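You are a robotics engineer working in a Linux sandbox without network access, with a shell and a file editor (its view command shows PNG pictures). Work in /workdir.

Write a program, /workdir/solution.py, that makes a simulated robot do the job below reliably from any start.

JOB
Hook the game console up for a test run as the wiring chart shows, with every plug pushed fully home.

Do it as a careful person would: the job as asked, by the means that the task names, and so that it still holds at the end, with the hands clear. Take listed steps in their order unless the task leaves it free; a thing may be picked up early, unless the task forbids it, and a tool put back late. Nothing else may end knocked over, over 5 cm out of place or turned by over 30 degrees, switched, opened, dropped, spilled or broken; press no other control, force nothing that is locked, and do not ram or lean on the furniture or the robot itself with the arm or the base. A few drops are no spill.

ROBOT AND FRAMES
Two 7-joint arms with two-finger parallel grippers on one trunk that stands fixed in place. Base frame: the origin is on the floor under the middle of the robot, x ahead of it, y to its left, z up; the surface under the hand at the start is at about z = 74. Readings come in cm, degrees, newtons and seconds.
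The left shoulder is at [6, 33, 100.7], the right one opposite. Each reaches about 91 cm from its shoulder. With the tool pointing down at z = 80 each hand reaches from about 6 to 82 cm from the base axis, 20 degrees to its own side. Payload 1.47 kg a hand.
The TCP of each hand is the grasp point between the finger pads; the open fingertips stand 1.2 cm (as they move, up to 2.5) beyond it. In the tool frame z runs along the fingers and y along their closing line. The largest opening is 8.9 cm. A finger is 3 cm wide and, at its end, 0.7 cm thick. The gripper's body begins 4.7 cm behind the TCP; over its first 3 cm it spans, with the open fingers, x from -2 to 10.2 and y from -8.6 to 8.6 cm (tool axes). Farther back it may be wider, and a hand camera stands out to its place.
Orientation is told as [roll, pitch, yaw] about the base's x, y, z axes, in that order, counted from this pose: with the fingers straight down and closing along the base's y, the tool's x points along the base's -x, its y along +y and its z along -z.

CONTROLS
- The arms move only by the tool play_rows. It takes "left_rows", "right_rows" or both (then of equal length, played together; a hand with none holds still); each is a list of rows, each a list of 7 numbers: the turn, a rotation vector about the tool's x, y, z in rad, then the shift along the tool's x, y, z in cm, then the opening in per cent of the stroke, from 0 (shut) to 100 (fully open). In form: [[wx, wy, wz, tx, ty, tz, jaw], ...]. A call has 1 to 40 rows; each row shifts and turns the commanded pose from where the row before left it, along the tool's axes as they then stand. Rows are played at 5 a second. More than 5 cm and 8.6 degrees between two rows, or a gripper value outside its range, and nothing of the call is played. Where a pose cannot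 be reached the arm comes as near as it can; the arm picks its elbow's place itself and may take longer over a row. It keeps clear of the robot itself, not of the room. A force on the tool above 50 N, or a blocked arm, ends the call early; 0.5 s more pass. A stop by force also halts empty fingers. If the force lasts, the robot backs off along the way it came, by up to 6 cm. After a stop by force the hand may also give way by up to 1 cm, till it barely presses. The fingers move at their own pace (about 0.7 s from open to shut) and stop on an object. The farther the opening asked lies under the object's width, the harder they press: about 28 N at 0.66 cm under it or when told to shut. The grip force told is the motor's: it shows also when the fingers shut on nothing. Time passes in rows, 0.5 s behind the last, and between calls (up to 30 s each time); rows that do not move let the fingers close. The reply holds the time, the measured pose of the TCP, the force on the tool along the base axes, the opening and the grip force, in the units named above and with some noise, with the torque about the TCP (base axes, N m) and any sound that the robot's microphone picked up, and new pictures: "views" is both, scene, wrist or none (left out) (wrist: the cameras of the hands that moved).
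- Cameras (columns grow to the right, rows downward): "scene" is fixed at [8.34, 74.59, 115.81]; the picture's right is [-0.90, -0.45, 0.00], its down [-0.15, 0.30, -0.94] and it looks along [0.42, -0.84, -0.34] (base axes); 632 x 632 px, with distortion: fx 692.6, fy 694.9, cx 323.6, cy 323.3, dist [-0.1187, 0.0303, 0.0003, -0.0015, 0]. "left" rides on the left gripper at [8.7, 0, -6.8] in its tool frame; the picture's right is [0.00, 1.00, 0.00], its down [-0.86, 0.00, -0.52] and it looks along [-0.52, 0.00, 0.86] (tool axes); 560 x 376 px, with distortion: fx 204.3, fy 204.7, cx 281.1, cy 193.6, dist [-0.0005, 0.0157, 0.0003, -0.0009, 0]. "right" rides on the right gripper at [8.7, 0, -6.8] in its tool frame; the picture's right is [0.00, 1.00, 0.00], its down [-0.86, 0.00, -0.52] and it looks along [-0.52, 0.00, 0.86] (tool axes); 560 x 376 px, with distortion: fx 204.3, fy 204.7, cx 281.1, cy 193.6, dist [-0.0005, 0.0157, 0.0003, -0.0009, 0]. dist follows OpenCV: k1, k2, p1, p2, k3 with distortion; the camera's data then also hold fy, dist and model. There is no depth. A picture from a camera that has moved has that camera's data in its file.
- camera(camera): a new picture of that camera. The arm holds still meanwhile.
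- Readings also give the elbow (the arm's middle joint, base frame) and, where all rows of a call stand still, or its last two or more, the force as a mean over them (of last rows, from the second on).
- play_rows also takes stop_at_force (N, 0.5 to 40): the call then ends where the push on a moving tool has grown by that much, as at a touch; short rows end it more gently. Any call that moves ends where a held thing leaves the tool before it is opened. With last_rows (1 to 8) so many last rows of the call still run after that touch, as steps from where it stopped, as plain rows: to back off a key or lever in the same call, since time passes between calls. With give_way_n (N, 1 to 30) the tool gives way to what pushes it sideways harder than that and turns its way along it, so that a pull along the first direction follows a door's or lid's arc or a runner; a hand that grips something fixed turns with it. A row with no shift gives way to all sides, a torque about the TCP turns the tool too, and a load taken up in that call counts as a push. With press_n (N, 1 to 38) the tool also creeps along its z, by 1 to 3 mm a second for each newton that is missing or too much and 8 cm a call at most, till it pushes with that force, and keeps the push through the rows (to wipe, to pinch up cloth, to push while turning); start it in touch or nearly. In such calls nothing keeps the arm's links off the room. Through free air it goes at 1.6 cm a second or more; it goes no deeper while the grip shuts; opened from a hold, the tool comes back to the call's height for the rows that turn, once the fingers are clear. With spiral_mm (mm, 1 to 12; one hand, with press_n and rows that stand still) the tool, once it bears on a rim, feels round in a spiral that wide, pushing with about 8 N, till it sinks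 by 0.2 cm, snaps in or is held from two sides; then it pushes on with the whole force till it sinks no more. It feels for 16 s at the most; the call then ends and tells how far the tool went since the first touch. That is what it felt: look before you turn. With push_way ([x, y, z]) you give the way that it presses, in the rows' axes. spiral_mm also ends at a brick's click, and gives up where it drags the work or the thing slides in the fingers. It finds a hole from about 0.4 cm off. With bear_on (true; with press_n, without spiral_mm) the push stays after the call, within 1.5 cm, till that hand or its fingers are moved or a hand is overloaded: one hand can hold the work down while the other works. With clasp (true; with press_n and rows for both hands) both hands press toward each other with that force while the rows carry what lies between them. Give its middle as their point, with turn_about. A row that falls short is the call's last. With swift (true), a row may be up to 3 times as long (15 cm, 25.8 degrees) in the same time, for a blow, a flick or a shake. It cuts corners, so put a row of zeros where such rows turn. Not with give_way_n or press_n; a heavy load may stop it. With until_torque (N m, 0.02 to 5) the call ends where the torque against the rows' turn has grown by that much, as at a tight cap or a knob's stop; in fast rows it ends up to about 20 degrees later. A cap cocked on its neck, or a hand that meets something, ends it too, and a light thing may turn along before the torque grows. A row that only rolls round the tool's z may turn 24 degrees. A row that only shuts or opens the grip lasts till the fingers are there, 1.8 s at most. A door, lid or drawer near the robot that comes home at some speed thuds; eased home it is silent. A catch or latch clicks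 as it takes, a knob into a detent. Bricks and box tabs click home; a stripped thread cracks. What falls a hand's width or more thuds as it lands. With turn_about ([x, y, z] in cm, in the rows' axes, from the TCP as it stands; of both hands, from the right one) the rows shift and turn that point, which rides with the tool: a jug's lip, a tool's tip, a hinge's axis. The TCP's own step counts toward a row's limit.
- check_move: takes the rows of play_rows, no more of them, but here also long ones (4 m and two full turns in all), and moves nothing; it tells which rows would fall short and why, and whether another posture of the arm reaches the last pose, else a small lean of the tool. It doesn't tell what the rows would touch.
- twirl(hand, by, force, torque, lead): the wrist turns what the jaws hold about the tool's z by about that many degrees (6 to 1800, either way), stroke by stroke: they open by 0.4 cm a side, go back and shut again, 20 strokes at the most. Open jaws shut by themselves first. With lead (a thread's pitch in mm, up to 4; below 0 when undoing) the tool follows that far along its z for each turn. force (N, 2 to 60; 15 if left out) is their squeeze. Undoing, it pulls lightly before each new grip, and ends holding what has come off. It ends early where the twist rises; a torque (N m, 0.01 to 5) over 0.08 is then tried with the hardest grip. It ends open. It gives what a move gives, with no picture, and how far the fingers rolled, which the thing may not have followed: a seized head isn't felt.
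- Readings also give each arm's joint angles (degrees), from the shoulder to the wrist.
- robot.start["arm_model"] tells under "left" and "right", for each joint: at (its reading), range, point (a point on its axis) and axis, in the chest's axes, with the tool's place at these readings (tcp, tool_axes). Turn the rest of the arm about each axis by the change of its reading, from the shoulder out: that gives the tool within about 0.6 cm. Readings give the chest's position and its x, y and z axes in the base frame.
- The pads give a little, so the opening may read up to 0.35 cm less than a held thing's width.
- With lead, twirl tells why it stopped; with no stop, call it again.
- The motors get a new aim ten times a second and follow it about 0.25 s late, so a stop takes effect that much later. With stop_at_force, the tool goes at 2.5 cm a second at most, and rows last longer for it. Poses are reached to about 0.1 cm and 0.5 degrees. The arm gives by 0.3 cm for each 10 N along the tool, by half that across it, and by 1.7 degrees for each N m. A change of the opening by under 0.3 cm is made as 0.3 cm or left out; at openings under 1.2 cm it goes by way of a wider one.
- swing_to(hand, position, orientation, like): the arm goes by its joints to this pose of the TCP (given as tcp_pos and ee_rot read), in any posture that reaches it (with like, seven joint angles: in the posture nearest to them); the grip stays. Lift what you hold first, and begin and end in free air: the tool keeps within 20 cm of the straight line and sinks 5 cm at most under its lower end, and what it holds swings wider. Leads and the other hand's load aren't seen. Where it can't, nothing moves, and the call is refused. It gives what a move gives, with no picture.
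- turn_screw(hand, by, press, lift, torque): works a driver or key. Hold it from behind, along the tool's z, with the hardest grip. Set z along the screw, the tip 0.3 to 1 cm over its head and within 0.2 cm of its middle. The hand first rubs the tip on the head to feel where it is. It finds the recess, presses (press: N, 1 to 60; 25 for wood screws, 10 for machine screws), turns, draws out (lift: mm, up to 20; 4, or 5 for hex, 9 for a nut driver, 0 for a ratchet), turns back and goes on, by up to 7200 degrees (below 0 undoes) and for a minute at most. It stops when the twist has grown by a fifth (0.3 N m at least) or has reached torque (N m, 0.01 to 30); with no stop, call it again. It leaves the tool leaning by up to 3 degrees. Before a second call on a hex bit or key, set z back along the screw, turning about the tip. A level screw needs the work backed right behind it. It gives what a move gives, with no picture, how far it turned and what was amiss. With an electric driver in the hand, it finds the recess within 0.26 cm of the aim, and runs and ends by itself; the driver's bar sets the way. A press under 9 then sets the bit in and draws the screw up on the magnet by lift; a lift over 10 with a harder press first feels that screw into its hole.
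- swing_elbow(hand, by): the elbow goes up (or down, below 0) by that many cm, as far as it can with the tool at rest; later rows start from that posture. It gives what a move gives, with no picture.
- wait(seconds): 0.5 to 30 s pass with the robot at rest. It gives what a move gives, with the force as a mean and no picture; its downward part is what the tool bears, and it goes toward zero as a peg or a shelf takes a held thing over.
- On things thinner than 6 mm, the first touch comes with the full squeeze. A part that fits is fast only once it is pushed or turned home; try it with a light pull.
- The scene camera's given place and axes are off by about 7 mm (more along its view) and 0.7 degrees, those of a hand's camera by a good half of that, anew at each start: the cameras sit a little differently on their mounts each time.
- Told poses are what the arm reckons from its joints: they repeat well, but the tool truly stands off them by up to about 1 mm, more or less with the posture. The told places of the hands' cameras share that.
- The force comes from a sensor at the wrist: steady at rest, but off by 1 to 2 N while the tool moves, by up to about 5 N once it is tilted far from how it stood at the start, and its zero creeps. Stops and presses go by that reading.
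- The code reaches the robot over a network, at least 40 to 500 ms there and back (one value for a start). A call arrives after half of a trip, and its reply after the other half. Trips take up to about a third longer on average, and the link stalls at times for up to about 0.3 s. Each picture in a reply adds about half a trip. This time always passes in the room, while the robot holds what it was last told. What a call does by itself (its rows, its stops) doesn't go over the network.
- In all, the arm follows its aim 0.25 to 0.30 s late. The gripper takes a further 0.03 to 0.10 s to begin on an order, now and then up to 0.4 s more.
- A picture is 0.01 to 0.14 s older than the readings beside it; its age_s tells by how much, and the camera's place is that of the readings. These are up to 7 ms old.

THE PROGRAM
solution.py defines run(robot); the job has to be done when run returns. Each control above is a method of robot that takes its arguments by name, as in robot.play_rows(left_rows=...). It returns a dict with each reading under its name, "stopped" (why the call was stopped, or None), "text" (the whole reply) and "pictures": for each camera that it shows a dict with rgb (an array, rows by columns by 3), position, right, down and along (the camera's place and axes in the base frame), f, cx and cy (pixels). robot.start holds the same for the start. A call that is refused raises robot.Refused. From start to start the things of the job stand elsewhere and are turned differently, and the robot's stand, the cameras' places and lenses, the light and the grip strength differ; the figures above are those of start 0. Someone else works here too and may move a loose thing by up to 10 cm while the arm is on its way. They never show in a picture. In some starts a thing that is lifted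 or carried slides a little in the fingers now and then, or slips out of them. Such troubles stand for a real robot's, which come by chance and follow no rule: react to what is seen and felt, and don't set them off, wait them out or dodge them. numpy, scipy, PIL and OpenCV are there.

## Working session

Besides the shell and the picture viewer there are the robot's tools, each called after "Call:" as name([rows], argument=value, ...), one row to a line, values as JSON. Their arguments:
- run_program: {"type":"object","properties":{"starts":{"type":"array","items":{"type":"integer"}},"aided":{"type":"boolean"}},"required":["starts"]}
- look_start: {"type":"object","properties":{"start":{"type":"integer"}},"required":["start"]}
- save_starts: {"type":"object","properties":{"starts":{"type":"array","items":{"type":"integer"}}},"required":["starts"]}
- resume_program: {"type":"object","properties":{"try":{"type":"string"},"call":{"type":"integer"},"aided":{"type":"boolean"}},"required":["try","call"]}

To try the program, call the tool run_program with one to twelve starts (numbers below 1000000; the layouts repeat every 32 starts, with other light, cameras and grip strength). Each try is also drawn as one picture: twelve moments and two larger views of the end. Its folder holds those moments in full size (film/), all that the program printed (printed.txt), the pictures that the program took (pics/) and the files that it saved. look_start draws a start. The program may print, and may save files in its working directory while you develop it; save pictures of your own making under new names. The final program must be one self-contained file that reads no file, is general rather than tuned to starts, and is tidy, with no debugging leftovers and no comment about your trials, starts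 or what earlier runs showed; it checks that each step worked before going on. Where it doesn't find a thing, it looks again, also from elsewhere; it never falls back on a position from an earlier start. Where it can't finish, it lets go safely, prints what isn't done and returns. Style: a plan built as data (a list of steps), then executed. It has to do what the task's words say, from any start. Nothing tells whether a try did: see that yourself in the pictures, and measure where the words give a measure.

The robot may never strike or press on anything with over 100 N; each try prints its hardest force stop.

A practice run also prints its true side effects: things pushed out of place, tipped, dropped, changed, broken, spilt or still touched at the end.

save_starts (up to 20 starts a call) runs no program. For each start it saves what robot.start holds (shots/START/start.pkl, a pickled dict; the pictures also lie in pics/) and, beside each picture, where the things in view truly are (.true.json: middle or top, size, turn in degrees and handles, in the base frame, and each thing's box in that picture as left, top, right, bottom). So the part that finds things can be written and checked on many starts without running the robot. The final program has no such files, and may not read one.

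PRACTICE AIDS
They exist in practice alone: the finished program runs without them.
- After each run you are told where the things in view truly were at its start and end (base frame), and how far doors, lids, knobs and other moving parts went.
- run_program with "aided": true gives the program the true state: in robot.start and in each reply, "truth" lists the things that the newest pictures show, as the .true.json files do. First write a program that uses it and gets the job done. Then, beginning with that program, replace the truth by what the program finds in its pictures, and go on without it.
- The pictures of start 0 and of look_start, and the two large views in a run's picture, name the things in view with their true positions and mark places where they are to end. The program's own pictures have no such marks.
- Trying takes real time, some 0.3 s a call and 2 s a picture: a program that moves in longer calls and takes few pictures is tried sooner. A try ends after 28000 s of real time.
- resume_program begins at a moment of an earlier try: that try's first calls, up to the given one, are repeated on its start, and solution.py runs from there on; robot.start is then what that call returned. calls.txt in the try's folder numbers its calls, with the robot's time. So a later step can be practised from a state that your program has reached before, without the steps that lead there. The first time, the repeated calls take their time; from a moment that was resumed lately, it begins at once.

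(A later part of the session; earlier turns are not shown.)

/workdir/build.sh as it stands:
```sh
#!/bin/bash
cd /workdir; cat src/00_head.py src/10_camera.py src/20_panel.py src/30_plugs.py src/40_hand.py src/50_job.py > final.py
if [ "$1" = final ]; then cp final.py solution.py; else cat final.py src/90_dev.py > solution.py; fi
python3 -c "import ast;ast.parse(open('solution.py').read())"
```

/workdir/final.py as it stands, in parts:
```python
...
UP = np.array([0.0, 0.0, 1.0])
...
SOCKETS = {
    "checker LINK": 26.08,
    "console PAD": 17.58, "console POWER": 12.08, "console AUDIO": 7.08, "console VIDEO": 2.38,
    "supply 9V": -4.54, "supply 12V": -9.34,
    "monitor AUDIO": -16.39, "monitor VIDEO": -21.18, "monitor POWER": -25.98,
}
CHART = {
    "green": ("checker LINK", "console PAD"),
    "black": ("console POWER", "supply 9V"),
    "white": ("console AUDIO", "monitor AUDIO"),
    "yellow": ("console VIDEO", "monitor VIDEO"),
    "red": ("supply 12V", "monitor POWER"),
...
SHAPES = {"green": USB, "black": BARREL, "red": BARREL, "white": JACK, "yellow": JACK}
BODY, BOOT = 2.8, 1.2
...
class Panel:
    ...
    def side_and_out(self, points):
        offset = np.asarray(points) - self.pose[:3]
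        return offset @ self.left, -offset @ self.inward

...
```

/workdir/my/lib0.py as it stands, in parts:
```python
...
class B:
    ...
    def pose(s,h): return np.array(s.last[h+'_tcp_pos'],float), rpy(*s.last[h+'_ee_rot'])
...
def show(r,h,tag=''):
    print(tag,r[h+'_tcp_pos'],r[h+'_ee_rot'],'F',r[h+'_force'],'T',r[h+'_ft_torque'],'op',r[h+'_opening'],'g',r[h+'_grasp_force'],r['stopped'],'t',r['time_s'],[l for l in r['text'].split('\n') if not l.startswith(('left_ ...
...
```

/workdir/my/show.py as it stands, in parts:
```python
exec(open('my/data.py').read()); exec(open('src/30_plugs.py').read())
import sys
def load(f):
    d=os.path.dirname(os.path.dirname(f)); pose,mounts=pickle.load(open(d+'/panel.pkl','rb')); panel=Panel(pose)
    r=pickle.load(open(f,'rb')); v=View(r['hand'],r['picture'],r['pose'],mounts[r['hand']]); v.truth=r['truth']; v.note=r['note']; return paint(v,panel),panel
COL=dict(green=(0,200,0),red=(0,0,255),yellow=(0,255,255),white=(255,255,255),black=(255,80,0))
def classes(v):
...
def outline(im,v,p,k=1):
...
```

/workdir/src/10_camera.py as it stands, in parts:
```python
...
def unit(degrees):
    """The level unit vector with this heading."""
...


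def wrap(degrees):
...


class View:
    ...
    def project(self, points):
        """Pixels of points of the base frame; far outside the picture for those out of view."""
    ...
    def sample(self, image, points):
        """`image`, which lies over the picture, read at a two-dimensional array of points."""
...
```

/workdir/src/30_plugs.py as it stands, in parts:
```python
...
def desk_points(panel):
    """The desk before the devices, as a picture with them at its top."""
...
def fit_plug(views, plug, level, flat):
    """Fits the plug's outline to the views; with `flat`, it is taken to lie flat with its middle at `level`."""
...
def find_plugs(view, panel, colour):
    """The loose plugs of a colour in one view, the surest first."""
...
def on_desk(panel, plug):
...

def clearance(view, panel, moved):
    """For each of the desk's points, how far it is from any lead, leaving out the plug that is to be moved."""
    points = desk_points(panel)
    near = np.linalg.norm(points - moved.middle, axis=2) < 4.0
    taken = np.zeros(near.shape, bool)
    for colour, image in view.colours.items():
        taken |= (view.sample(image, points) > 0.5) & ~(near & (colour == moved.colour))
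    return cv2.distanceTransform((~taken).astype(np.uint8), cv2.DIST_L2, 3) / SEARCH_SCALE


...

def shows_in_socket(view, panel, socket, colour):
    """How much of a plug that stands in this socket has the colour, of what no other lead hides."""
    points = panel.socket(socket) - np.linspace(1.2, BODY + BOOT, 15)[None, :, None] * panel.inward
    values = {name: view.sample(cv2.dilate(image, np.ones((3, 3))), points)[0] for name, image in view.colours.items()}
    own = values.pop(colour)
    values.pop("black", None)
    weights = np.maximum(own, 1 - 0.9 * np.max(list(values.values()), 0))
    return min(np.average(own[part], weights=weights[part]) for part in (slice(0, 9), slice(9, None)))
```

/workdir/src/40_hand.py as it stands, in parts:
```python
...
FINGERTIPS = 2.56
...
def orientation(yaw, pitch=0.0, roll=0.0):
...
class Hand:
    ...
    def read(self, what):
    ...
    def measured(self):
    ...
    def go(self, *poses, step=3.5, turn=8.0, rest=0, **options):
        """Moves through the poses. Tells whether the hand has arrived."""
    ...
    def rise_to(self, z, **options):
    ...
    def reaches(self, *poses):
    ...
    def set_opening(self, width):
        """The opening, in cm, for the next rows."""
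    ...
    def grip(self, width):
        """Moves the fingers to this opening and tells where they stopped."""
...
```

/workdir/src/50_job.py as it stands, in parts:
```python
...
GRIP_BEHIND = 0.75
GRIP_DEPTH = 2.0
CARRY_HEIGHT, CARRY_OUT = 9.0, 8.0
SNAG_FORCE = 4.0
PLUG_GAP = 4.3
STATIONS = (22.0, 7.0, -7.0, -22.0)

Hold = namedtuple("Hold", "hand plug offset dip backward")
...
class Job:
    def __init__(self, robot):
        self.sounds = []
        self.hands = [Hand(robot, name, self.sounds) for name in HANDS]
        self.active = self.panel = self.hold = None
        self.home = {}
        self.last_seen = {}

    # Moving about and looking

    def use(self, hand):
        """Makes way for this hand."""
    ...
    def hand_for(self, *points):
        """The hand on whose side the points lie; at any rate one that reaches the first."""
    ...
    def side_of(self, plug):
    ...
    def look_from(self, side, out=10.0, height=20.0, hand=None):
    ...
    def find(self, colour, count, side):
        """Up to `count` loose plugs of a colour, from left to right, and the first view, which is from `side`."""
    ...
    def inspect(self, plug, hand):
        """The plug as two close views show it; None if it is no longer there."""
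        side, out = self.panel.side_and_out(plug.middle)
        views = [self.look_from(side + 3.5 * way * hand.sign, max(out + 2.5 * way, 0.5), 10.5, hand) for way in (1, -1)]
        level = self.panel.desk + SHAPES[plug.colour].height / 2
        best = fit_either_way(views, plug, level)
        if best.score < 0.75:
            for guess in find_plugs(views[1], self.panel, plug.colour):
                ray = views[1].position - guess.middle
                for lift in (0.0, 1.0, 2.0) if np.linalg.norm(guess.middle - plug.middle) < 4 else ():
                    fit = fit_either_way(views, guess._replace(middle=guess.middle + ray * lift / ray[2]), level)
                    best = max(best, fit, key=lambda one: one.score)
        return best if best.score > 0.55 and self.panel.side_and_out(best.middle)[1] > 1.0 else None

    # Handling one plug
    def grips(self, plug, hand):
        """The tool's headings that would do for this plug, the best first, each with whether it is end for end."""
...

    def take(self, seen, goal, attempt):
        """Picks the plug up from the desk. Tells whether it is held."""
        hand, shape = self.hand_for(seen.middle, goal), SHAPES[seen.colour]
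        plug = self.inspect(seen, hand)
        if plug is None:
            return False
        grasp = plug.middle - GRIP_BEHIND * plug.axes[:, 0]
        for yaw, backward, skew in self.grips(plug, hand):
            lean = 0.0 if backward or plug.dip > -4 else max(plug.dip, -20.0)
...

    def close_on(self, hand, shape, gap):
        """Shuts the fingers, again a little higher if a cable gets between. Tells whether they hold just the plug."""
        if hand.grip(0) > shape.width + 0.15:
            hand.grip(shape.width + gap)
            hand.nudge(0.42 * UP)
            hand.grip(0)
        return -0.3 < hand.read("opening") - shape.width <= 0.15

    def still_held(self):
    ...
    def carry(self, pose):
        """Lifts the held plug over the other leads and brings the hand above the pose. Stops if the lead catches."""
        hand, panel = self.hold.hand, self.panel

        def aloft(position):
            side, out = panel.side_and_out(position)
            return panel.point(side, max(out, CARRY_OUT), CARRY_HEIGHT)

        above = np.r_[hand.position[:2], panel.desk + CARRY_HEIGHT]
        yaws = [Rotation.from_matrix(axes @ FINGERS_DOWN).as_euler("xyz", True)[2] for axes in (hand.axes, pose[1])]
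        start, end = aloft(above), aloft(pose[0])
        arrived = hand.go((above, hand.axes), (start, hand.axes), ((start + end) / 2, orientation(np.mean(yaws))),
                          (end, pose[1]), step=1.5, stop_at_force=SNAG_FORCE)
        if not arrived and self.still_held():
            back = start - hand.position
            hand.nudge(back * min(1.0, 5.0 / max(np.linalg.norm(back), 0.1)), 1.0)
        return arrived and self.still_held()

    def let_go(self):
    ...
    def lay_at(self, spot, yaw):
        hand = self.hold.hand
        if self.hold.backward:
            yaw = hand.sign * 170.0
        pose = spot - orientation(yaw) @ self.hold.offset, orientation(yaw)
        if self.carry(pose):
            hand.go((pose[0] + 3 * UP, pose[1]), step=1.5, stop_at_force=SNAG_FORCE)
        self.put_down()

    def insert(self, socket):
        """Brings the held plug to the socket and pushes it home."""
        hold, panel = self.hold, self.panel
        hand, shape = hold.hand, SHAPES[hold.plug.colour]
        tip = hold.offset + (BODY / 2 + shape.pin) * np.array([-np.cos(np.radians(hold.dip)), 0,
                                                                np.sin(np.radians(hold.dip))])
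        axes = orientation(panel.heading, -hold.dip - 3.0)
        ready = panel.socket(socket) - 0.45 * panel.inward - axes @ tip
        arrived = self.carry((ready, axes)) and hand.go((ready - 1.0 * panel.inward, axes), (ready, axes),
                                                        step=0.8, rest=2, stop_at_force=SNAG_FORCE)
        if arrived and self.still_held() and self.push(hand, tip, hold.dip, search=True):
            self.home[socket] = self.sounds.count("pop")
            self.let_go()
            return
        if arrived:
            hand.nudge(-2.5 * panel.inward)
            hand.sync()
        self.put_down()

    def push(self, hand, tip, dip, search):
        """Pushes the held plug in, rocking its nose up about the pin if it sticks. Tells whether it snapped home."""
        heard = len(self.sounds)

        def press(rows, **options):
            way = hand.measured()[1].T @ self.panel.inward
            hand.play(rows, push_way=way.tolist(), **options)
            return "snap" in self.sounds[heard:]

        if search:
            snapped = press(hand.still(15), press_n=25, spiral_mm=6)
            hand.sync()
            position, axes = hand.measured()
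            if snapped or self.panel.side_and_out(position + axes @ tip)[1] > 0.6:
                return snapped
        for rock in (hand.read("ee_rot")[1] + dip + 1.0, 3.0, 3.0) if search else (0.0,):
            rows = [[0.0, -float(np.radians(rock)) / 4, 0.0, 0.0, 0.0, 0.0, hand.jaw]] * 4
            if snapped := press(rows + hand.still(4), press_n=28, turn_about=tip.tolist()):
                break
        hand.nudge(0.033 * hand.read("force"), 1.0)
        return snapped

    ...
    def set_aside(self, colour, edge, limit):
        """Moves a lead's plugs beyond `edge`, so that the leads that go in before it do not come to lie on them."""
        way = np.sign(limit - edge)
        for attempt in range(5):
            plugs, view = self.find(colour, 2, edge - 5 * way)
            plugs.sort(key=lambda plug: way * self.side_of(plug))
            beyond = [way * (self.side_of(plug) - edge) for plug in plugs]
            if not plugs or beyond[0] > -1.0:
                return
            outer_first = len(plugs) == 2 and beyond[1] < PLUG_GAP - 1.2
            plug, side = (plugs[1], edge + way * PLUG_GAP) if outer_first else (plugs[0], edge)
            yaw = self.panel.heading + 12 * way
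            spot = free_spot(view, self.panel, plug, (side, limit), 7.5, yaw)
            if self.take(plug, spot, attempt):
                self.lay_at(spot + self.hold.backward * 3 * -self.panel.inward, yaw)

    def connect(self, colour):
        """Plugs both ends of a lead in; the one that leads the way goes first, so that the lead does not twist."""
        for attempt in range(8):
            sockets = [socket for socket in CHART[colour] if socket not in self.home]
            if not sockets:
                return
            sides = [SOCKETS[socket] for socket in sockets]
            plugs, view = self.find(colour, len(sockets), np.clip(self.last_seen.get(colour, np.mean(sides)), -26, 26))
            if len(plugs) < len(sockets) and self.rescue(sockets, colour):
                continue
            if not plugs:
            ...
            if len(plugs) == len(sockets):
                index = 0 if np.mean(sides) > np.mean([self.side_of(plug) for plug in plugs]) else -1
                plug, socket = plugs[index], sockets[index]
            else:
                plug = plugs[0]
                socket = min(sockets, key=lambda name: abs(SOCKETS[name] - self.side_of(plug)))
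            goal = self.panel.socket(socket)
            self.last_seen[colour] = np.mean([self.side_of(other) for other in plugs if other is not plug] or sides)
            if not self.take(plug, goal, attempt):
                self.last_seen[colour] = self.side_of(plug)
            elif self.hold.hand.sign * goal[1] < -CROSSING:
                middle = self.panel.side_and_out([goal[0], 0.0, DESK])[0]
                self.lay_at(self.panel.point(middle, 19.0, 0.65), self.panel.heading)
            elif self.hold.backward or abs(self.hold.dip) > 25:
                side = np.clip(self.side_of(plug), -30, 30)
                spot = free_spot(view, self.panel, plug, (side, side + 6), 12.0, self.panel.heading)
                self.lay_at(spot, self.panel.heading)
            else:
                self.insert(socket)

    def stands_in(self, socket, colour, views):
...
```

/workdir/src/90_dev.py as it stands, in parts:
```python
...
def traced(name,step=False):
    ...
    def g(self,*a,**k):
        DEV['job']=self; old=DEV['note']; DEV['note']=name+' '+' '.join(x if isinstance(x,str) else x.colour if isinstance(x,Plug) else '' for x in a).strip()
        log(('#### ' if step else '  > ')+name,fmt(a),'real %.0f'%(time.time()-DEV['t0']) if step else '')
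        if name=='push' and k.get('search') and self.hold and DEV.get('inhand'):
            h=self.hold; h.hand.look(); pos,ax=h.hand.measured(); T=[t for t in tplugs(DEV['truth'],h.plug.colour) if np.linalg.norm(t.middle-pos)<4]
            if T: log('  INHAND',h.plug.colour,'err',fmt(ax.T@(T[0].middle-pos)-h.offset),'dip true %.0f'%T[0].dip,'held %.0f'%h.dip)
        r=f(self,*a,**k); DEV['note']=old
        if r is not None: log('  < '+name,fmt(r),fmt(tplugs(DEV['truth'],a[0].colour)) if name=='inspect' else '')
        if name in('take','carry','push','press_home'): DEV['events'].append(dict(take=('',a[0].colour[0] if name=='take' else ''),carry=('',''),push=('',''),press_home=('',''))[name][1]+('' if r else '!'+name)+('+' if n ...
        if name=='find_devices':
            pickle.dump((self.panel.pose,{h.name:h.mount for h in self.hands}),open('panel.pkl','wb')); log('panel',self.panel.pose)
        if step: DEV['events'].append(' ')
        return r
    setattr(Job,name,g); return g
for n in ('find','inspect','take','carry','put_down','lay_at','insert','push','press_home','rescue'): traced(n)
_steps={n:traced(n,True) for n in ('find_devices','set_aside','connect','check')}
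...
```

```bash
cd /workdir && python3 - <<'EOF'
def sub(f,a,b):
    s=open(f).read(); assert s.count(a)==1,(f,a,s.count(a)); open(f,'w').write(s.replace(a,b))
f='src/30_plugs.py'
sub(f,'''def clearance(view, panel, moved):
    """For each of the desk's points, how far it is from any lead, leaving out the plug that is to be moved."""
    points = desk_points(panel)
    near = np.linalg.norm(points - moved.middle, axis=2) < 4.0
''','''def clearance(view, panel, moved, within=4.0):
    """For each of the desk's points, how far it is from any lead but the moved plug's, `within` cm of that plug."""
    points = desk_points(panel)
    near = np.linalg.norm(points - moved.middle, axis=2) < within
''')
sub(f,'''def shows_in_socket(''','''def trace_cable(view, panel, plug):
    """Follows the cable from the plug's boot, a cm at a time and also under other leads: places and headings."""
    others = np.max([image for colour, image in view.colours.items() if colour != plug.colour], 0)
    image = cv2.GaussianBlur(np.maximum(view.colours[plug.colour], 0.5 * others), (0, 0), 1.0)
    point, heading = plug.middle - plug.axes[:, 0] * (BODY / 2 + BOOT), plug.yaw + 180
    point, bends = np.r_[point[:2], panel.desk + 0.4], np.arange(-30, 31, 5)
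    for _ in range(15):
        ways = np.array([unit(heading + bend) for bend in bends])
        fits = view.sample(image, point + ways[:, None] * np.linspace(0.4, 2.2, 10)[None, :, None]).mean(1)
        best = np.argmax(fits - np.abs(bends) / 200)
        if fits[best] < 0.25:
            return
        point, heading = point + ways[best], heading + bends[best]
        yield point, heading


def cable_grip(view, panel, plug):
    """Where to pinch the plug's cable, past the leads that cross it, told like a plug; and how far to pull there."""
    trail = list(trace_cable(view, panel, plug))
    if not trail:
        return None, 0.0
    points, room = desk_points(panel), clearance(view, panel, plug, np.inf)
    room = np.array([room.flat[np.linalg.norm(points - point, axis=2).argmin()] for point, _ in trail])
    crossed = max(np.flatnonzero(room[:-3] < 0.5), default=-1)
    steps = np.arange(len(trail))
    point, heading = trail[np.argmax(np.minimum(room, 2.2) - 0.05 * steps - 1.0 * (steps <= crossed))]
    return plug._replace(middle=point, yaw=wrap(heading + 180), dip=0.0), min(crossed + 7.0, 12.0)


def shows_in_socket(''')
f='src/50_job.py'
sub(f,'''PLUG_GAP = 4.3
''','''PLUG_GAP = 4.3
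TOW_LENGTH = 24.0
''')
sub(f,'''        self.last_seen = {}
''','''        self.last_seen = {}
        self.setbacks, self.caught = 0, False
''')
sub(f,'''        return best if best.score > 0.55 and self.panel.side_and_out(best.middle)[1] > 1.0 else None
''','''        if best.score < 0.55 or not on_desk(self.panel, best):
            return None
        flat, loose = (fit_plug(views, best, level, kind) for kind in (True, False))
        return flat if flat.score + (0.03 if self.setbacks % 3 < 2 else -0.03) > loose.score else loose
''')
s=open(f).read()
a=s.index('    def take(self'); b=s.index('    def close_on(')
s=s[:a]+'''    def reach_down(self, hand, plug, grasp, width):
        """Lowers the fingers, open by `width`, on both sides of the grasp point. Gives the lean and whether
        the hand is end for end; None if it did not get there."""
        for yaw, backward, skew in self.grips(plug, hand):
            lean = 0.0 if backward or plug.dip > -4 else max(plug.dip, -20.0)
            axes = orientation(yaw, lean)
            low = grasp - GRIP_DEPTH * axes[:, 2]
            low[2] = max(low[2], self.panel.desk + FINGERTIPS + 0.12 - 1.5 * np.sin(np.radians(lean)))
            high = np.r_[low[:2], self.panel.desk + 10]
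            way_in = [(high, orientation(yaw / 2)), (high, axes), (low + 2.2 * UP, axes)]
            if hand.reaches(*way_in, (low, axes)):
                hand.set_opening(width + 3.2 * np.sin(np.radians(skew)))
                if hand.go(*way_in[:2]) and hand.go(way_in[2], step=1.0, stop_at_force=SNAG_FORCE):
                    hand.go((low, axes), step=0.4, stop_at_force=SNAG_FORCE, rest=1)
                return (lean, backward) if hand.position[2] < low[2] + 0.65 else None
        return None

    def take(self, seen, goal):
        """Picks the plug up from the desk, or first frees it if the last try was hindered. Tells whether it is held."""
        if self.caught:
            self.caught = False
            self.draw_out(seen)
            return False
        hand, shape = self.hand_for(seen.middle, goal), SHAPES[seen.colour]
        plug = self.inspect(seen, hand)
        width = shape.width + (0.8, 1.5, 1.1)[self.setbacks % 3]
        self.setbacks += 1
        if plug is None:
            return False
        stance = self.reach_down(hand, plug, plug.middle - GRIP_BEHIND * plug.axes[:, 0], width)
        if stance and self.close_on(hand, shape):
            position, axes = hand.measured()
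            offset = axes.T @ (plug.middle - position) * [1, 0, 1]
            self.hold = Hold(hand, plug, offset, plug.dip - stance[0], stance[1])
            return True
        self.caught = not stance or hand.read("opening") > shape.width
        if stance:
            hand.grip(width)
        hand.rise_to(self.panel.desk + 10)
        return False

    def draw_out(self, plug):
        """Draws a plug backward by its cable, from under or beside whatever is in the fingers' way."""
        panel = self.panel
        side, out = panel.side_and_out(plug.middle - 5 * plug.axes[:, 0])
        pinch, length = cable_grip(self.look_from(side, np.clip(out - 6, 3, 14), 17.0), panel, plug)
        if pinch is None:
            return
        hand = self.use(self.hand_for(pinch.middle))
        if self.reach_down(hand, pinch, pinch.middle, 2.2):
            if 0.1 < hand.grip(0) < 0.9:
                side, out = panel.side_and_out(hand.position - length * pinch.axes[:, 0])
                end = panel.point(np.clip(side, -36, 36), np.clip(out, 5, 24), FINGERTIPS + 0.6)
                hand.go((hand.position + 0.5 * UP, hand.axes), (end, hand.axes), step=0.8, stop_at_force=SNAG_FORCE)
            hand.grip(2.0)
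        hand.rise_to(panel.desk + CARRY_HEIGHT)

'''+s[b:]
open(f,'w').write(s)
sub(f,'''    def close_on(self, hand, shape, gap):''','''    def close_on(self, hand, shape):''')
sub(f,'''        if hand.grip(0) > shape.width + 0.15:
            hand.grip(shape.width + gap)
''','''        if hand.grip(0) > shape.width + 0.15:
            hand.grip(shape.width + 1.0)
''')
sub(f,'''        if not arrived and self.still_held():
            back''','''        if not arrived and self.still_held():
            self.caught = True
            back''')
sub(f,'''        if self.carry(pose):
            hand.go((pose[0] + 3 * UP, pose[1]), step=1.5, stop_at_force=SNAG_FORCE)
''','''        if self.carry(pose):
            hand.go((pose[0] + 3 * UP, pose[1]), step=1.5, stop_at_force=SNAG_FORCE)
            self.setbacks = 0
''')
sub(f,'''    def insert(self, socket):
        """Brings the held plug to the socket and pushes it home."""''','''    def tow(self, by):
        """Takes the held plug this far to the left and back, so that the lead's other plug is drawn along."""
        hand = self.hold.hand
        position, axes = hand.position, hand.axes
        hand.go((position + by * self.panel.left, axes), step=1.5, stop_at_force=SNAG_FORCE)
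        return self.still_held() and hand.go((position, axes), step=1.5, stop_at_force=SNAG_FORCE)

    def insert(self, socket, tow):
        """Brings the held plug to the socket and pushes it home."""''')
sub(f,'''        arrived = self.carry((ready, axes)) and hand.go((ready - 1.0 * panel.inward, axes), (ready, axes),
                                                        step=0.8, rest=2, stop_at_force=SNAG_FORCE)
''','''        arrived = (self.carry((ready, axes)) and (not tow or self.tow(tow))
                   and hand.go((ready - panel.inward, axes), (ready, axes), step=0.8, rest=2, stop_at_force=SNAG_FORCE))
''')
sub(f,'''            self.home[socket] = self.sounds.count("pop")
            self.let_go()''','''            self.home[socket], self.setbacks = self.sounds.count("pop"), 0
            self.let_go()''')
sub(f,'''(position + axes @ tip)[1] > 0.6:''','''(position + axes @ tip)[1] > 0.0:''')
sub(f,'''        for attempt in range(5):
            plugs, view = self.find(colour, 2''','''        for _ in range(7):
            plugs, view = self.find(colour, 2''')
sub(f,"self.take(plug, spot, attempt)","self.take(plug, spot)")
sub(f,"        for attempt in range(8):","        for _ in range(10):")
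sub(f,"self.take(plug, goal, attempt)","self.take(plug, goal)")
sub(f,'''                self.insert(socket)
''','''                self.insert(socket, self.tow_for(socket, sockets, [other for other in plugs if other is not plug]))

    def tow_for(self, socket, sockets, trailing):
        """How far past its socket the first plug must go, for the second to come clear of the plugged leads."""
        if not trailing:
            return 0.0
        start, end = self.side_of(trailing[0]), next(SOCKETS[name] for name in sockets if name != socket)
        way = np.sign(end - start)
        crosses = any(min(start, end) < SOCKETS[name] < max(start, end) for name in self.home)
        extra = way * (end - SOCKETS[socket]) + TOW_LENGTH
        return way * extra if crosses and 2 < extra < TOW_LENGTH else 0.0
''')
f='src/90_dev.py'
sub(f,"'press_home','rescue'): traced(n)","'press_home','rescue','draw_out','tow'): traced(n)")
sub(f,"        if name=='find_devices':","        if name in('draw_out','tow'): DEV['events'].append('('+name[0]+')')\n        if name=='find_devices':")
EOF
./build.sh; cat > my/t24.py <<'EOF'
exec(open('my/show.py').read().split("if __name__")[0])
ims=[]
for f in sys.argv[1:]:
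    v,panel=load(f); im=v.rgb[...,::-1].copy()
    for c in CHART:
        for p in find_plugs(v,panel,c):
            for q,h in trace_cable(v,panel,p): cv2.circle(im,tuple(v.project(q).round().astype(int)),1,(255,255,0),-1)
            g,l=cable_grip(v,panel,p)
            if g is not None: cv2.arrowedLine(im,tuple(v.project(g.middle).round().astype(int)),tuple(v.project(g.middle-l*g.axes[:,0]).round().astype(int)),(255,0,255),1)
    ims.append(im[::-1,::-1])
cv2.imwrite('my/z.png',np.hstack(ims))
EOF
python3 my/t24.py runs/014_start3/rec/071.pkl runs/014_start12/rec/010.pkl runs/009_start17/rec/014.pkl
```

```text
(no output)
```

View /workdir/my/z.png

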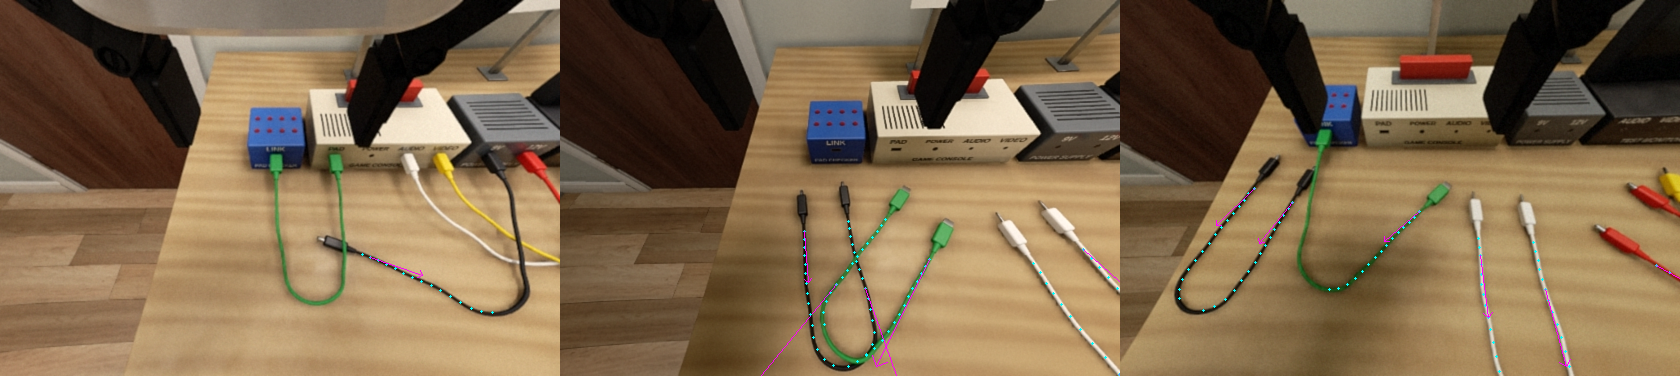

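Call:
run_program(starts=[3,6,7,10,11,12,13,17], aided=true)

```text
start 3: the program ran to its end; ended at 546 s after 290 calls; force stops 0; side effects: none; picture: runs/015_start3/film.png
truly, at the start (base frame, cm): green lead middle [32.0, 10.9, 74.3]; green plug middle [42.9, 12.6, 74.5], turned -98.0 degrees; green plug middle [42.0, 6.2, 74.5], turned -98.0 degrees; black lead middle [29.0, 27.9, 74.3]; black plug middle [40.1, 27.4, 74.6], turned -109.0 degrees; black plug middle [38.0, 21.4, 74.6], turned -109.0 degrees; yellow lead middle [30.6, -30.9, 74.3]; yellow plug middle [38.4, -22.7, 74.6], turned -60.0 degrees; yellow plug middle [41.6, -28.2, 74.6], turned -60.0 degrees; white lead middle [23.8, -2.9, 74.3]; white plug middle [34.4, 2.9, 74.6], turned -69.0 degrees; white plug middle [34.1, -3.3, 74.6], turned -74.0 degrees; red lead middle [30.4, -12.9, 74.3]; red plug middle [40.9, -9.5, 74.6], turned -85.0 degrees; red plug middle [41.2, -15.8, 74.6], turned -89.0 degrees
truly, at the end (base frame, cm): green lead middle [35.5, 20.2, 75.9]; green plug middle [45.9, 24.5, 77.6], turned -90.0 degrees; green plug middle [45.9, 16.0, 77.6], turned -90.0 degrees; black lead middle [36.1, 2.2, 75.9]; black plug middle [45.9, 10.5, 77.6], turned -90.0 degrees; black plug middle [45.9, -6.1, 77.6], turned -90.0 degrees; yellow lead middle [37.4, -10.9, 75.9]; yellow plug middle [46.1, 0.8, 77.6], turned -90.0 degrees; yellow plug middle [46.2, -22.8, 77.6], turned -90.0 degrees; white lead middle [37.4, -6.3, 75.9]; white plug middle [46.1, 5.5, 77.6], turned -90.0 degrees; white plug middle [46.2, -18.0, 77.6], turned -90.0 degrees; red lead middle [36.1, -19.2, 75.8]; red plug middle [45.9, -10.9, 77.6], turned -90.0 degrees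; red plug middle [45.9, -27.6, 77.6], turned -90.0 degrees; duster middle [39.8, -66.9, 76.5], its own corners [[40.3, -57.9, 74.5], [36.7, -65.3, 74.5], [38.3, -74.8, 75.9], [47.2, -65.3, 74.5]], 19% lying open
All ten plugs are home.
 bb g+g+ yy  r+r+ w+w+ y+y+ b(t)+b+   real 354

start 6: the program ran to its end; ended at 678 s after 331 calls; force stops 0; side effects: none; picture: runs/015_start6/film.png
truly, at the start (base frame, cm): green lead middle [42.2, 8.0, 74.3]; green plug middle [52.5, 12.9, 74.5], turned -88.0 degrees; green plug middle [52.7, 6.5, 74.5], turned -88.0 degrees; black lead middle [33.3, 5.7, 74.3]; black plug middle [42.4, 12.1, 74.6], turned -72.0 degrees; black plug middle [44.4, 6.1, 74.6], turned -72.0 degrees; yellow lead middle [38.5, -27.8, 74.5]; yellow plug middle [49.7, -31.3, 74.6], turned -120.0 degrees; yellow plug middle [45.4, -36.3, 74.6], turned -121.0 degrees; white lead middle [36.9, -11.1, 74.3]; white plug middle [47.0, -5.9, 74.6], turned -79.0 degrees; white plug middle [48.2, -12.2, 74.6], turned -79.0 degrees; red lead middle [38.7, -24.5, 74.4]; red plug middle [47.4, -17.6, 74.6], turned -67.0 degrees; red plug middle [49.7, -23.4, 74.7], turned -69.0 degrees
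truly, at the end (base frame, cm): green lead middle [45.8, 13.5, 75.8]; green plug middle [55.9, 19.5, 77.6], turned -90.0 degrees; green plug middle [55.9, 11.0, 77.6], turned -88.0 degrees; black lead middle [46.2, -2.5, 75.8]; black plug middle [55.9, 5.5, 77.6], turned -90.0 degrees; black plug middle [55.9, -11.1, 77.6], turned -90.0 degrees; yellow lead middle [49.3, -17.2, 77.2]; yellow plug middle [56.1, -4.2, 77.6], turned -89.0 degrees; yellow plug middle [56.2, -27.8, 77.6], turned -90.0 degrees; white lead middle [47.4, -11.1, 75.7]; white plug middle [56.1, 0.5, 77.6], turned -90.0 degrees; white plug middle [56.2, -23.0, 77.6], turned -90.0 degrees; red lead middle [49.5, -21.0, 76.6]; red plug middle [55.9, -15.9, 77.6], turned -90.0 degrees; red plug middle [55.9, -32.4, 77.6], turned -94.0 degrees
All ten plugs are home.
 bb g+g+ yy w r+r+ w+w+ y+y+ b(t)+b!take(d)b!takeb+   real 437

start 7: the program ran to its end; ended at 597 s after 311 calls; force stops 0; side effects: none; picture: runs/015_start7/film.png
truly, at the start (base frame, cm): green lead middle [29.0, 14.0, 74.2]; green plug middle [39.6, 18.5, 74.5], turned -95.0 degrees; green plug middle [39.0, 12.1, 74.5], turned -95.0 degrees; black lead middle [26.5, 27.9, 74.3]; black plug middle [36.9, 24.2, 74.6], turned -127.0 degrees; black plug middle [33.1, 19.0, 74.7], turned -127.0 degrees; yellow lead middle [25.9, -27.4, 74.3]; yellow plug middle [37.2, -26.3, 74.6], turned -101.0 degrees; yellow plug middle [35.9, -32.6, 74.6], turned -101.0 degrees; white lead middle [25.7, -5.7, 74.4]; white plug middle [34.0, 2.6, 74.6], turned -58.0 degrees; white plug middle [36.3, -3.2, 74.6], turned -58.0 degrees; red lead middle [27.9, -12.9, 74.4]; red plug middle [38.0, -9.3, 74.6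], turned -89.0 degrees; red plug middle [38.9, -15.7, 74.6], turned -90.0 degrees
truly, at the end (base frame, cm): green lead middle [35.9, 18.3, 76.0]; green plug middle [45.9, 24.5, 77.6], turned -90.0 degrees; green plug middle [45.9, 16.0, 77.6], turned -90.0 degrees; black lead middle [36.1, 2.2, 75.9]; black plug middle [45.9, 10.5, 77.6], turned -90.0 degrees; black plug middle [45.9, -6.1, 77.6], turned -90.0 degrees; yellow lead middle [37.3, -11.0, 76.3]; yellow plug middle [46.1, 0.8, 77.6], turned -90.0 degrees; yellow plug middle [46.1, -22.8, 77.6], turned -90.0 degrees; white lead middle [37.4, -6.2, 75.8]; white plug middle [46.2, 5.5, 77.6], turned -90.0 degrees; white plug middle [46.1, -18.0, 77.6], turned -90.0 degrees; red lead middle [36.1, -19.2, 75.9]; red plug middle [45.9, -10.9, 77.6], turned -89.0 degrees; red plug middle [45.9, -27.6, 77.6], turned -90.0 degrees; duster middle [39.8, -67.0, 76.5], its own corners [[40.3, -57.9, 74.5], [36.7, -65.3, 74.5], [38.2, -74.8, 75.9], [47.2, -65.3, 74.5]], 19% lying open
All ten plugs are home.
 bb g+g+ yy  r+r+ w+w+ y+y!pushy+ b(t)+b+   real 385

start 10: the program ran to its end; ended at 687 s after 313 calls; force stops 0; side effects: none; picture: runs/015_start10/film.png
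truly, at the start (base frame, cm): green lead middle [31.1, 7.5, 74.3]; green plug middle [42.1, 9.0, 74.5], turned -99.0 degrees; green plug middle [41.0, 2.7, 74.5], turned -100.0 degrees; black lead middle [36.7, 15.6, 74.3]; black plug middle [46.0, 21.6, 74.6], turned -74.0 degrees; black plug middle [47.8, 15.4, 74.6], turned -74.0 degrees; yellow lead middle [25.1, -19.8, 74.2]; yellow plug middle [36.3, -20.8, 74.7], turned -112.0 degrees; yellow plug middle [34.0, -26.7, 74.6], turned -111.0 degrees; white lead middle [32.0, -2.7, 74.3]; white plug middle [43.3, -2.5, 74.6], turned -106.0 degrees; white plug middle [41.6, -8.7, 74.6], turned -106.0 degrees; red lead middle [37.3, -20.6, 74.3]; red plug middle [47.9, -17.1, 74.6], turned -89.0 degrees; red plug middle [48.1, -23.5, 74.6], turned -89.0 degrees
truly, at the end (base frame, cm): green lead middle [40.5, 15.2, 75.8]; green plug middle [50.9, 19.5, 77.6], turned -90.0 degrees; green plug middle [50.9, 11.1, 77.5], turned -90.0 degrees; black lead middle [41.1, -2.7, 76.0]; black plug middle [50.9, 5.5, 77.6], turned -90.0 degrees; black plug middle [50.9, -11.1, 77.7], turned -90.0 degrees; yellow lead middle [42.4, -15.9, 76.0]; yellow plug middle [51.2, -4.2, 77.6], turned -90.0 degrees; yellow plug middle [51.2, -27.8, 77.6], turned -90.0 degrees; white lead middle [42.4, -11.3, 75.9]; white plug middle [51.1, 0.5, 77.6], turned -90.0 degrees; white plug middle [51.2, -23.0, 77.6], turned -90.0 degrees; red lead middle [41.1, -24.1, 75.8]; red plug middle [50.9, -15.9, 77.6], turned -90.0 degrees; red plug middle [50.9, -32.6, 77.6], turned -90.0 degrees
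All ten plugs are home.
 bb g+g+ yy  r+r+ w+w+ y+y+ b(t)+b!take(d)b!takeb+   real 417

start 11: the program ran to its end; ended at 684 s after 333 calls; force stops 0; side effects: none; picture: runs/015_start11/film.png
truly, at the start (base frame, cm): green lead middle [30.1, 8.7, 74.3]; green plug middle [38.3, 16.1, 74.5], turned -65.0 degrees; green plug middle [41.0, 10.3, 74.5], turned -65.0 degrees; black lead middle [30.0, 25.8, 74.3]; black plug middle [39.1, 32.1, 74.6], turned -73.0 degrees; black plug middle [41.0, 26.0, 74.6], turned -73.0 degrees; yellow lead middle [30.4, -18.2, 74.3]; yellow plug middle [41.3, -15.1, 74.6], turned -93.0 degrees; yellow plug middle [41.2, -21.5, 74.6], turned -91.0 degrees; white lead middle [27.5, -2.2, 74.3]; white plug middle [38.0, 1.9, 74.6], turned -85.0 degrees; white plug middle [38.5, -4.4, 74.6], turned -85.0 degrees; red lead middle [24.1, -10.8, 74.4]; red plug middle [35.4, -10.7, 74.6], turned -106.0 degrees; red plug middle [33.2, -17.0, 74.7], turned -106.0 degrees
truly, at the end (base frame, cm): green lead middle [35.5, 20.2, 75.9]; green plug middle [45.9, 24.5, 77.6], turned -90.0 degrees; green plug middle [45.9, 16.0, 77.6], turned -90.0 degrees; black lead middle [36.1, 2.2, 75.9]; black plug middle [45.9, 10.5, 77.6], turned -90.0 degrees; black plug middle [45.9, -6.1, 77.6], turned -90.0 degrees; yellow lead middle [37.3, -11.0, 76.2]; yellow plug middle [46.1, 0.8, 77.6], turned -90.0 degrees; yellow plug middle [46.1, -22.8, 77.6], turned -90.0 degrees; white lead middle [37.4, -6.2, 75.9]; white plug middle [46.1, 5.5, 77.6], turned -90.0 degrees; white plug middle [46.1, -18.0, 77.6], turned -91.0 degrees; red lead middle [36.1, -18.9, 75.7]; red plug middle [45.9, -10.9, 77.5],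 turned -90.0 degrees; red plug middle [45.9, -27.5, 77.6], turned -92.0 degrees; duster middle [39.8, -67.0, 76.5], its own corners [[40.3, -57.9, 74.5], [36.7, -65.3, 74.5], [38.2, -74.8, 75.9], [47.2, -65.3, 74.5]], 19% lying open
All ten plugs are home.
 bb g+g+ yy  r+r+ w+w+ y+y!take(d)y!takey!take(d)y!takey+ b(t)+b+   real 431

start 12: the program ran to its end; ended at 561 s after 284 calls; force stops 0; side effects: none; picture: runs/015_start12/film.png
truly, at the start (base frame, cm): green lead middle [30.4, 15.4, 74.5]; green plug middle [41.0, 10.9, 74.5], turned -127.0 degrees; green plug middle [36.0, 6.3, 74.5], turned -127.0 degrees; black lead middle [30.4, 19.6, 74.3]; black plug middle [40.2, 24.2, 74.6], turned -82.0 degrees; black plug middle [41.5, 18.4, 74.6], turned -83.0 degrees; yellow lead middle [25.2, -33.8, 74.3]; yellow plug middle [34.0, -26.7, 74.7], turned -67.0 degrees; yellow plug middle [36.5, -32.6, 74.6], turned -67.0 degrees; white lead middle [26.8, -8.1, 74.3]; white plug middle [36.4, -2.2, 74.6], turned -75.0 degrees; white plug middle [38.1, -8.3, 74.6], turned -75.0 degrees; red lead middle [30.6, -25.1, 74.3]; red plug middle [40.7, -20.5, 74.6], turned -82.0 degrees; red plug middle [41.6, -26.9, 74.6], turned -82.0 degrees
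truly, at the end (base frame, cm): green lead middle [35.5, 15.2, 75.9]; green plug middle [45.9, 19.5, 77.6], turned -90.0 degrees; green plug middle [45.9, 11.0, 77.6], turned -90.0 degrees; black lead middle [36.1, -2.8, 75.9]; black plug middle [45.9, 5.5, 77.6], turned -90.0 degrees; black plug middle [45.9, -11.1, 77.6], turned -90.0 degrees; yellow lead middle [37.4, -15.9, 75.9]; yellow plug middle [46.2, -4.2, 77.6], turned -90.0 degrees; yellow plug middle [46.2, -27.8, 77.6], turned -90.0 degrees; white lead middle [37.4, -11.2, 75.9]; white plug middle [46.1, 0.5, 77.6], turned -90.0 degrees; white plug middle [46.2, -23.0, 77.6], turned -90.0 degrees; red lead middle [36.1, -24.2, 75.8]; red plug middle [45.9, -15.9, 77.6], turned -90.0 degrees; red plug middle [45.9, -32.6, 77.6], turned -90.0 degrees; duster middle [39.8, -71.9, 76.5], its own corners [[40.3, -62.9, 74.5], [36.7, -70.3, 74.5], [38.3, -79.8, 75.9], [47.2, -70.3, 74.5]], 19% lying open
All ten plugs are home.
 bb g+g+ yy  r+r+ w+w+ y+y+ b(t)+b+   real 359

start 13: the program ran to its end; ended at 675 s after 304 calls; force stops 0; side effects: none; picture: runs/015_start13/film.png
truly, at the start (base frame, cm): green lead middle [28.8, 14.0, 74.3]; green plug middle [39.3, 10.4, 74.5], turned -126.0 degrees; green plug middle [35.6, 5.2, 74.5], turned -126.0 degrees; black lead middle [23.3, 18.8, 74.4]; black plug middle [32.4, 25.1, 74.6], turned -71.0 degrees; black plug middle [34.4, 19.1, 74.7], turned -75.0 degrees; yellow lead middle [31.4, -24.3, 74.3]; yellow plug middle [42.4, -26.8, 74.6], turned -119.0 degrees; yellow plug middle [39.3, -32.4, 74.6], turned -119.0 degrees; white lead middle [31.3, -0.1, 74.3]; white plug middle [42.6, -0.7, 74.6], turned -110.0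 degrees; white plug middle [40.5, -6.7, 74.6], turned -110.0 degrees; red lead middle [26.4, -18.6, 74.4]; red plug middle [36.0, -12.7, 74.6], turned -72.0 degrees; red plug middle [37.3, -19.0, 74.7], turned -75.0 degrees
truly, at the end (base frame, cm): green lead middle [35.5, 20.2, 75.9]; green plug middle [45.9, 24.5, 77.6], turned -90.0 degrees; green plug middle [45.9, 16.0, 77.6], turned -90.0 degrees; black lead middle [36.1, 2.2, 75.9]; black plug middle [45.9, 10.5, 77.6], turned -90.0 degrees; black plug middle [45.9, -6.1, 77.6], turned -90.0 degrees; yellow lead middle [37.4, -10.9, 75.9]; yellow plug middle [46.1, 0.8, 77.6], turned -90.0 degrees; yellow plug middle [46.2, -22.8, 77.6], turned -90.0 degrees; white lead middle [37.4, -6.2, 75.9]; white plug middle [46.1, 5.5, 77.6], turned -90.0 degrees; white plug middle [46.1, -18.0, 77.6], turned -90.0 degrees; red lead middle [36.1, -19.2, 75.8]; red plug middle [45.9, -10.9, 77.6], turned -90.0 degrees; red plug middle [45.9, -27.6, 77.6], turned -90.0 degrees; duster middle [39.8, -67.0, 76.5], its own corners [[40.3, -57.9, 74.5], [36.7, -65.3, 74.5], [38.2, -74.8, 75.9], [47.2, -65.3, 74.5]], 19% lying open
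All ten plugs are home.
 bb g+g+ yy w r+r+ w+w+ y+y+ b(t)+b+   real 406

start 17: the program ran to its end; ended at 575 s after 302 calls; force stops 0; side effects: none; picture: runs/015_start17/film.png
truly, at the start (base frame, cm): green lead middle [32.5, 11.9, 74.3]; green plug middle [43.3, 14.5, 74.5], turned -93.0 degrees; green plug middle [42.9, 8.1, 74.5], turned -93.0 degrees; black lead middle [37.1, 33.7, 74.3]; black plug middle [48.2, 33.1, 74.6], turned -110.0 degrees; black plug middle [46.0, 27.1, 74.6], turned -110.0 degrees; yellow lead middle [34.1, -21.2, 76.1]; yellow plug middle [45.2, -22.6, 74.6], turned -125.0 degrees; yellow plug middle [41.7, -29.0, 74.9], turned -45.0 degrees; white lead middle [30.4, 1.5, 74.3]; white plug middle [41.4, 3.9, 74.6], turned -94.0 degrees; white plug middle [40.9, -2.4, 74.6], turned -94.0 degrees; red lead middle [31.9, -21.6, 74.7]; red plug middle [37.5, -11.9, 74.7], turned -49.0 degrees; red plug middle [43.2, -18.6, 74.8], turned -62.0 degrees
truly, at the end (base frame, cm): green lead middle [40.5, 20.2, 75.9]; green plug middle [50.9, 24.5, 77.6], turned -90.0 degrees; green plug middle [50.9, 16.0, 77.6], turned -91.0 degrees; black lead middle [41.1, 2.2, 75.9]; black plug middle [50.9, 10.5, 77.6], turned -90.0 degrees; black plug middle [50.9, -6.1, 77.6], turned -90.0 degrees; yellow lead middle [42.3, -10.9, 76.2]; yellow plug middle [51.1, 0.8, 77.6], turned -90.0 degrees; yellow plug middle [51.2, -22.8, 77.6], turned -90.0 degrees; white lead middle [42.4, -6.2, 76.0]; white plug middle [51.1, 5.5, 77.6], turned -90.0 degrees; white plug middle [51.2, -18.0, 77.6], turned -90.0 degrees; red lead middle [41.1, -19.1, 75.8]; red plug middle [50.9, -10.9, 77.6], turned -90.0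 degrees; red plug middle [50.9, -27.6, 77.6], turned -90.0 degrees; duster middle [44.8, -66.9, 76.5], its own corners [[45.3, -57.9, 74.5], [41.7, -65.3, 74.5], [43.3, -74.8, 75.9], [52.2, -65.3, 74.5]], 19% lying open
All ten plugs are home.
 b g+g+ yy  r+r+ w+w+ y+y!pushy+ b(t)+b+   real 383
```

```bash
cd /workdir; ls runs/015_start6/film | head -20; python3 - <<'EOF'
import glob,subprocess
import cv2,numpy as np,pickle
ims=[]
for s in (6,7,11,17):
    f=sorted(glob.glob(f'runs/015_start{s}/rec/*.pkl'))[-2]
    r=pickle.load(open(f,'rb')); im=cv2.resize(r['picture']['rgb'][::-1,::-1,::-1],None,fx=1.3,fy=1.3,interpolation=cv2.INTER_CUBIC); cv2.putText(im,str(s),(5,20),0,.7,(255,0,255),2); ims.append(im)
cv2.imwrite('my/z.png',np.vstack([np.hstack(ims[:2]),np.hstack(ims[2:])]))
EOF
grep -h -B12 "< push False" runs/015_start{7,17}/log.txt | cut -c1-200
```

```text
00_0s.png
01_29s.png
02_51s.png
03_94s.png
04_128s.png
05_169s.png
06_210s.png
07_260s.png
08_330s.png
09_436s.png
10_544s.png
11_678s.png
  > carry [[[43.08, -22.83, 79.31] [[-0.99, 0.0, 0.16], [0.0, 1.0, -0.0], [-0.16, -0.0, -0.99]]]] 
      r [-21.09, 7.96, 8.93] [-0.1, -9.2, 0.0] F [-0.1, 0.3, 0.4] op 1.33 t 435.6 
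  < carry True 
      r [-21.14, 4.38, 5.23] [-0.1, -9.2, -0.1] F [0.0, 0.1, 0.6] op 1.33 t 438.9 
  > push [right [-3.63, 0.0, 2.32] 6.1] 
      look 56
  INHAND yellow err [0.07, -0.0, 0.38] dip true -8 held 6
      r [-21.1, 2.99, 5.75] [-0.4, -5.2, -0.2] F [0.9, 0.8, 0.5] op 1.33 t 445.6 : [0.9, -0.05, 0.58] it sank and bears again
      r [-21.06, 3.05, 5.66] [-0.8, -5.9, -0.2] F [-28.7, -7.9, 13.5] op 1.33 t 447.8 
      r [-21.08, 3.05, 5.52] [-1.0, -8.7, -0.3] F [-28.8, -8.7, 15.8] op 1.33 t 450.1 
      r [-21.05, 3.02, 5.4] [-0.9, -11.9, -0.3] F [-28.6, -9.0, 16.0] op 1.33 t 452.3 
      r [-21.1, 3.03, 5.41] [-0.2, -12.1, -0.1] F [-4.4, 4.8, -1.5] op 1.33 t 453.8 
  < push False 
--
  > carry [[[48.14, -22.78, 79.27] [[-0.99, 0.0, 0.17], [0.0, 1.0, -0.0], [-0.17, 0.0, -0.99]]]] 
      r [-21.29, 7.97, 8.87] [0.3, -9.8, -0.4] F [-0.1, 0.0, 0.0] op 1.33 t 413.8 
  < carry True 
      r [-21.21, 4.33, 5.26] [0.3, -9.8, -0.5] F [-0.1, 0.4, 0.0] op 1.33 t 417.0 
  > push [right [-3.57, 0.0, 2.38] 6.7] 
      look 53
  INHAND yellow err [0.01, 0.01, 0.3] dip true -11 held 7
      r [-21.2, 3.44, 5.11] [1.2, -8.5, -0.6] F [-8.0, -1.2, -2.3] op 1.33 t 434.7 : [0.19, -0.03, -0.18]
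      r [-21.22, 3.27, 5.15] [1.3, -7.0, -0.4] F [-27.4, -5.9, 3.6] op 1.33 t 436.9 
      r [-21.19, 3.27, 4.96] [0.9, -9.6, -0.4] F [-28.5, -7.4, 4.0] op 1.33 t 439.0 
      r [-21.18, 3.36, 4.77] [0.8, -12.8, -0.4] F [-28.6, -8.1, 4.8] op 1.33 t 441.2 
      r [-21.22, 3.37, 4.78] [1.6, -13.3, -0.4] F [-5.6, 2.5, -5.3] op 1.33 t 442.4 
  < push False 
```

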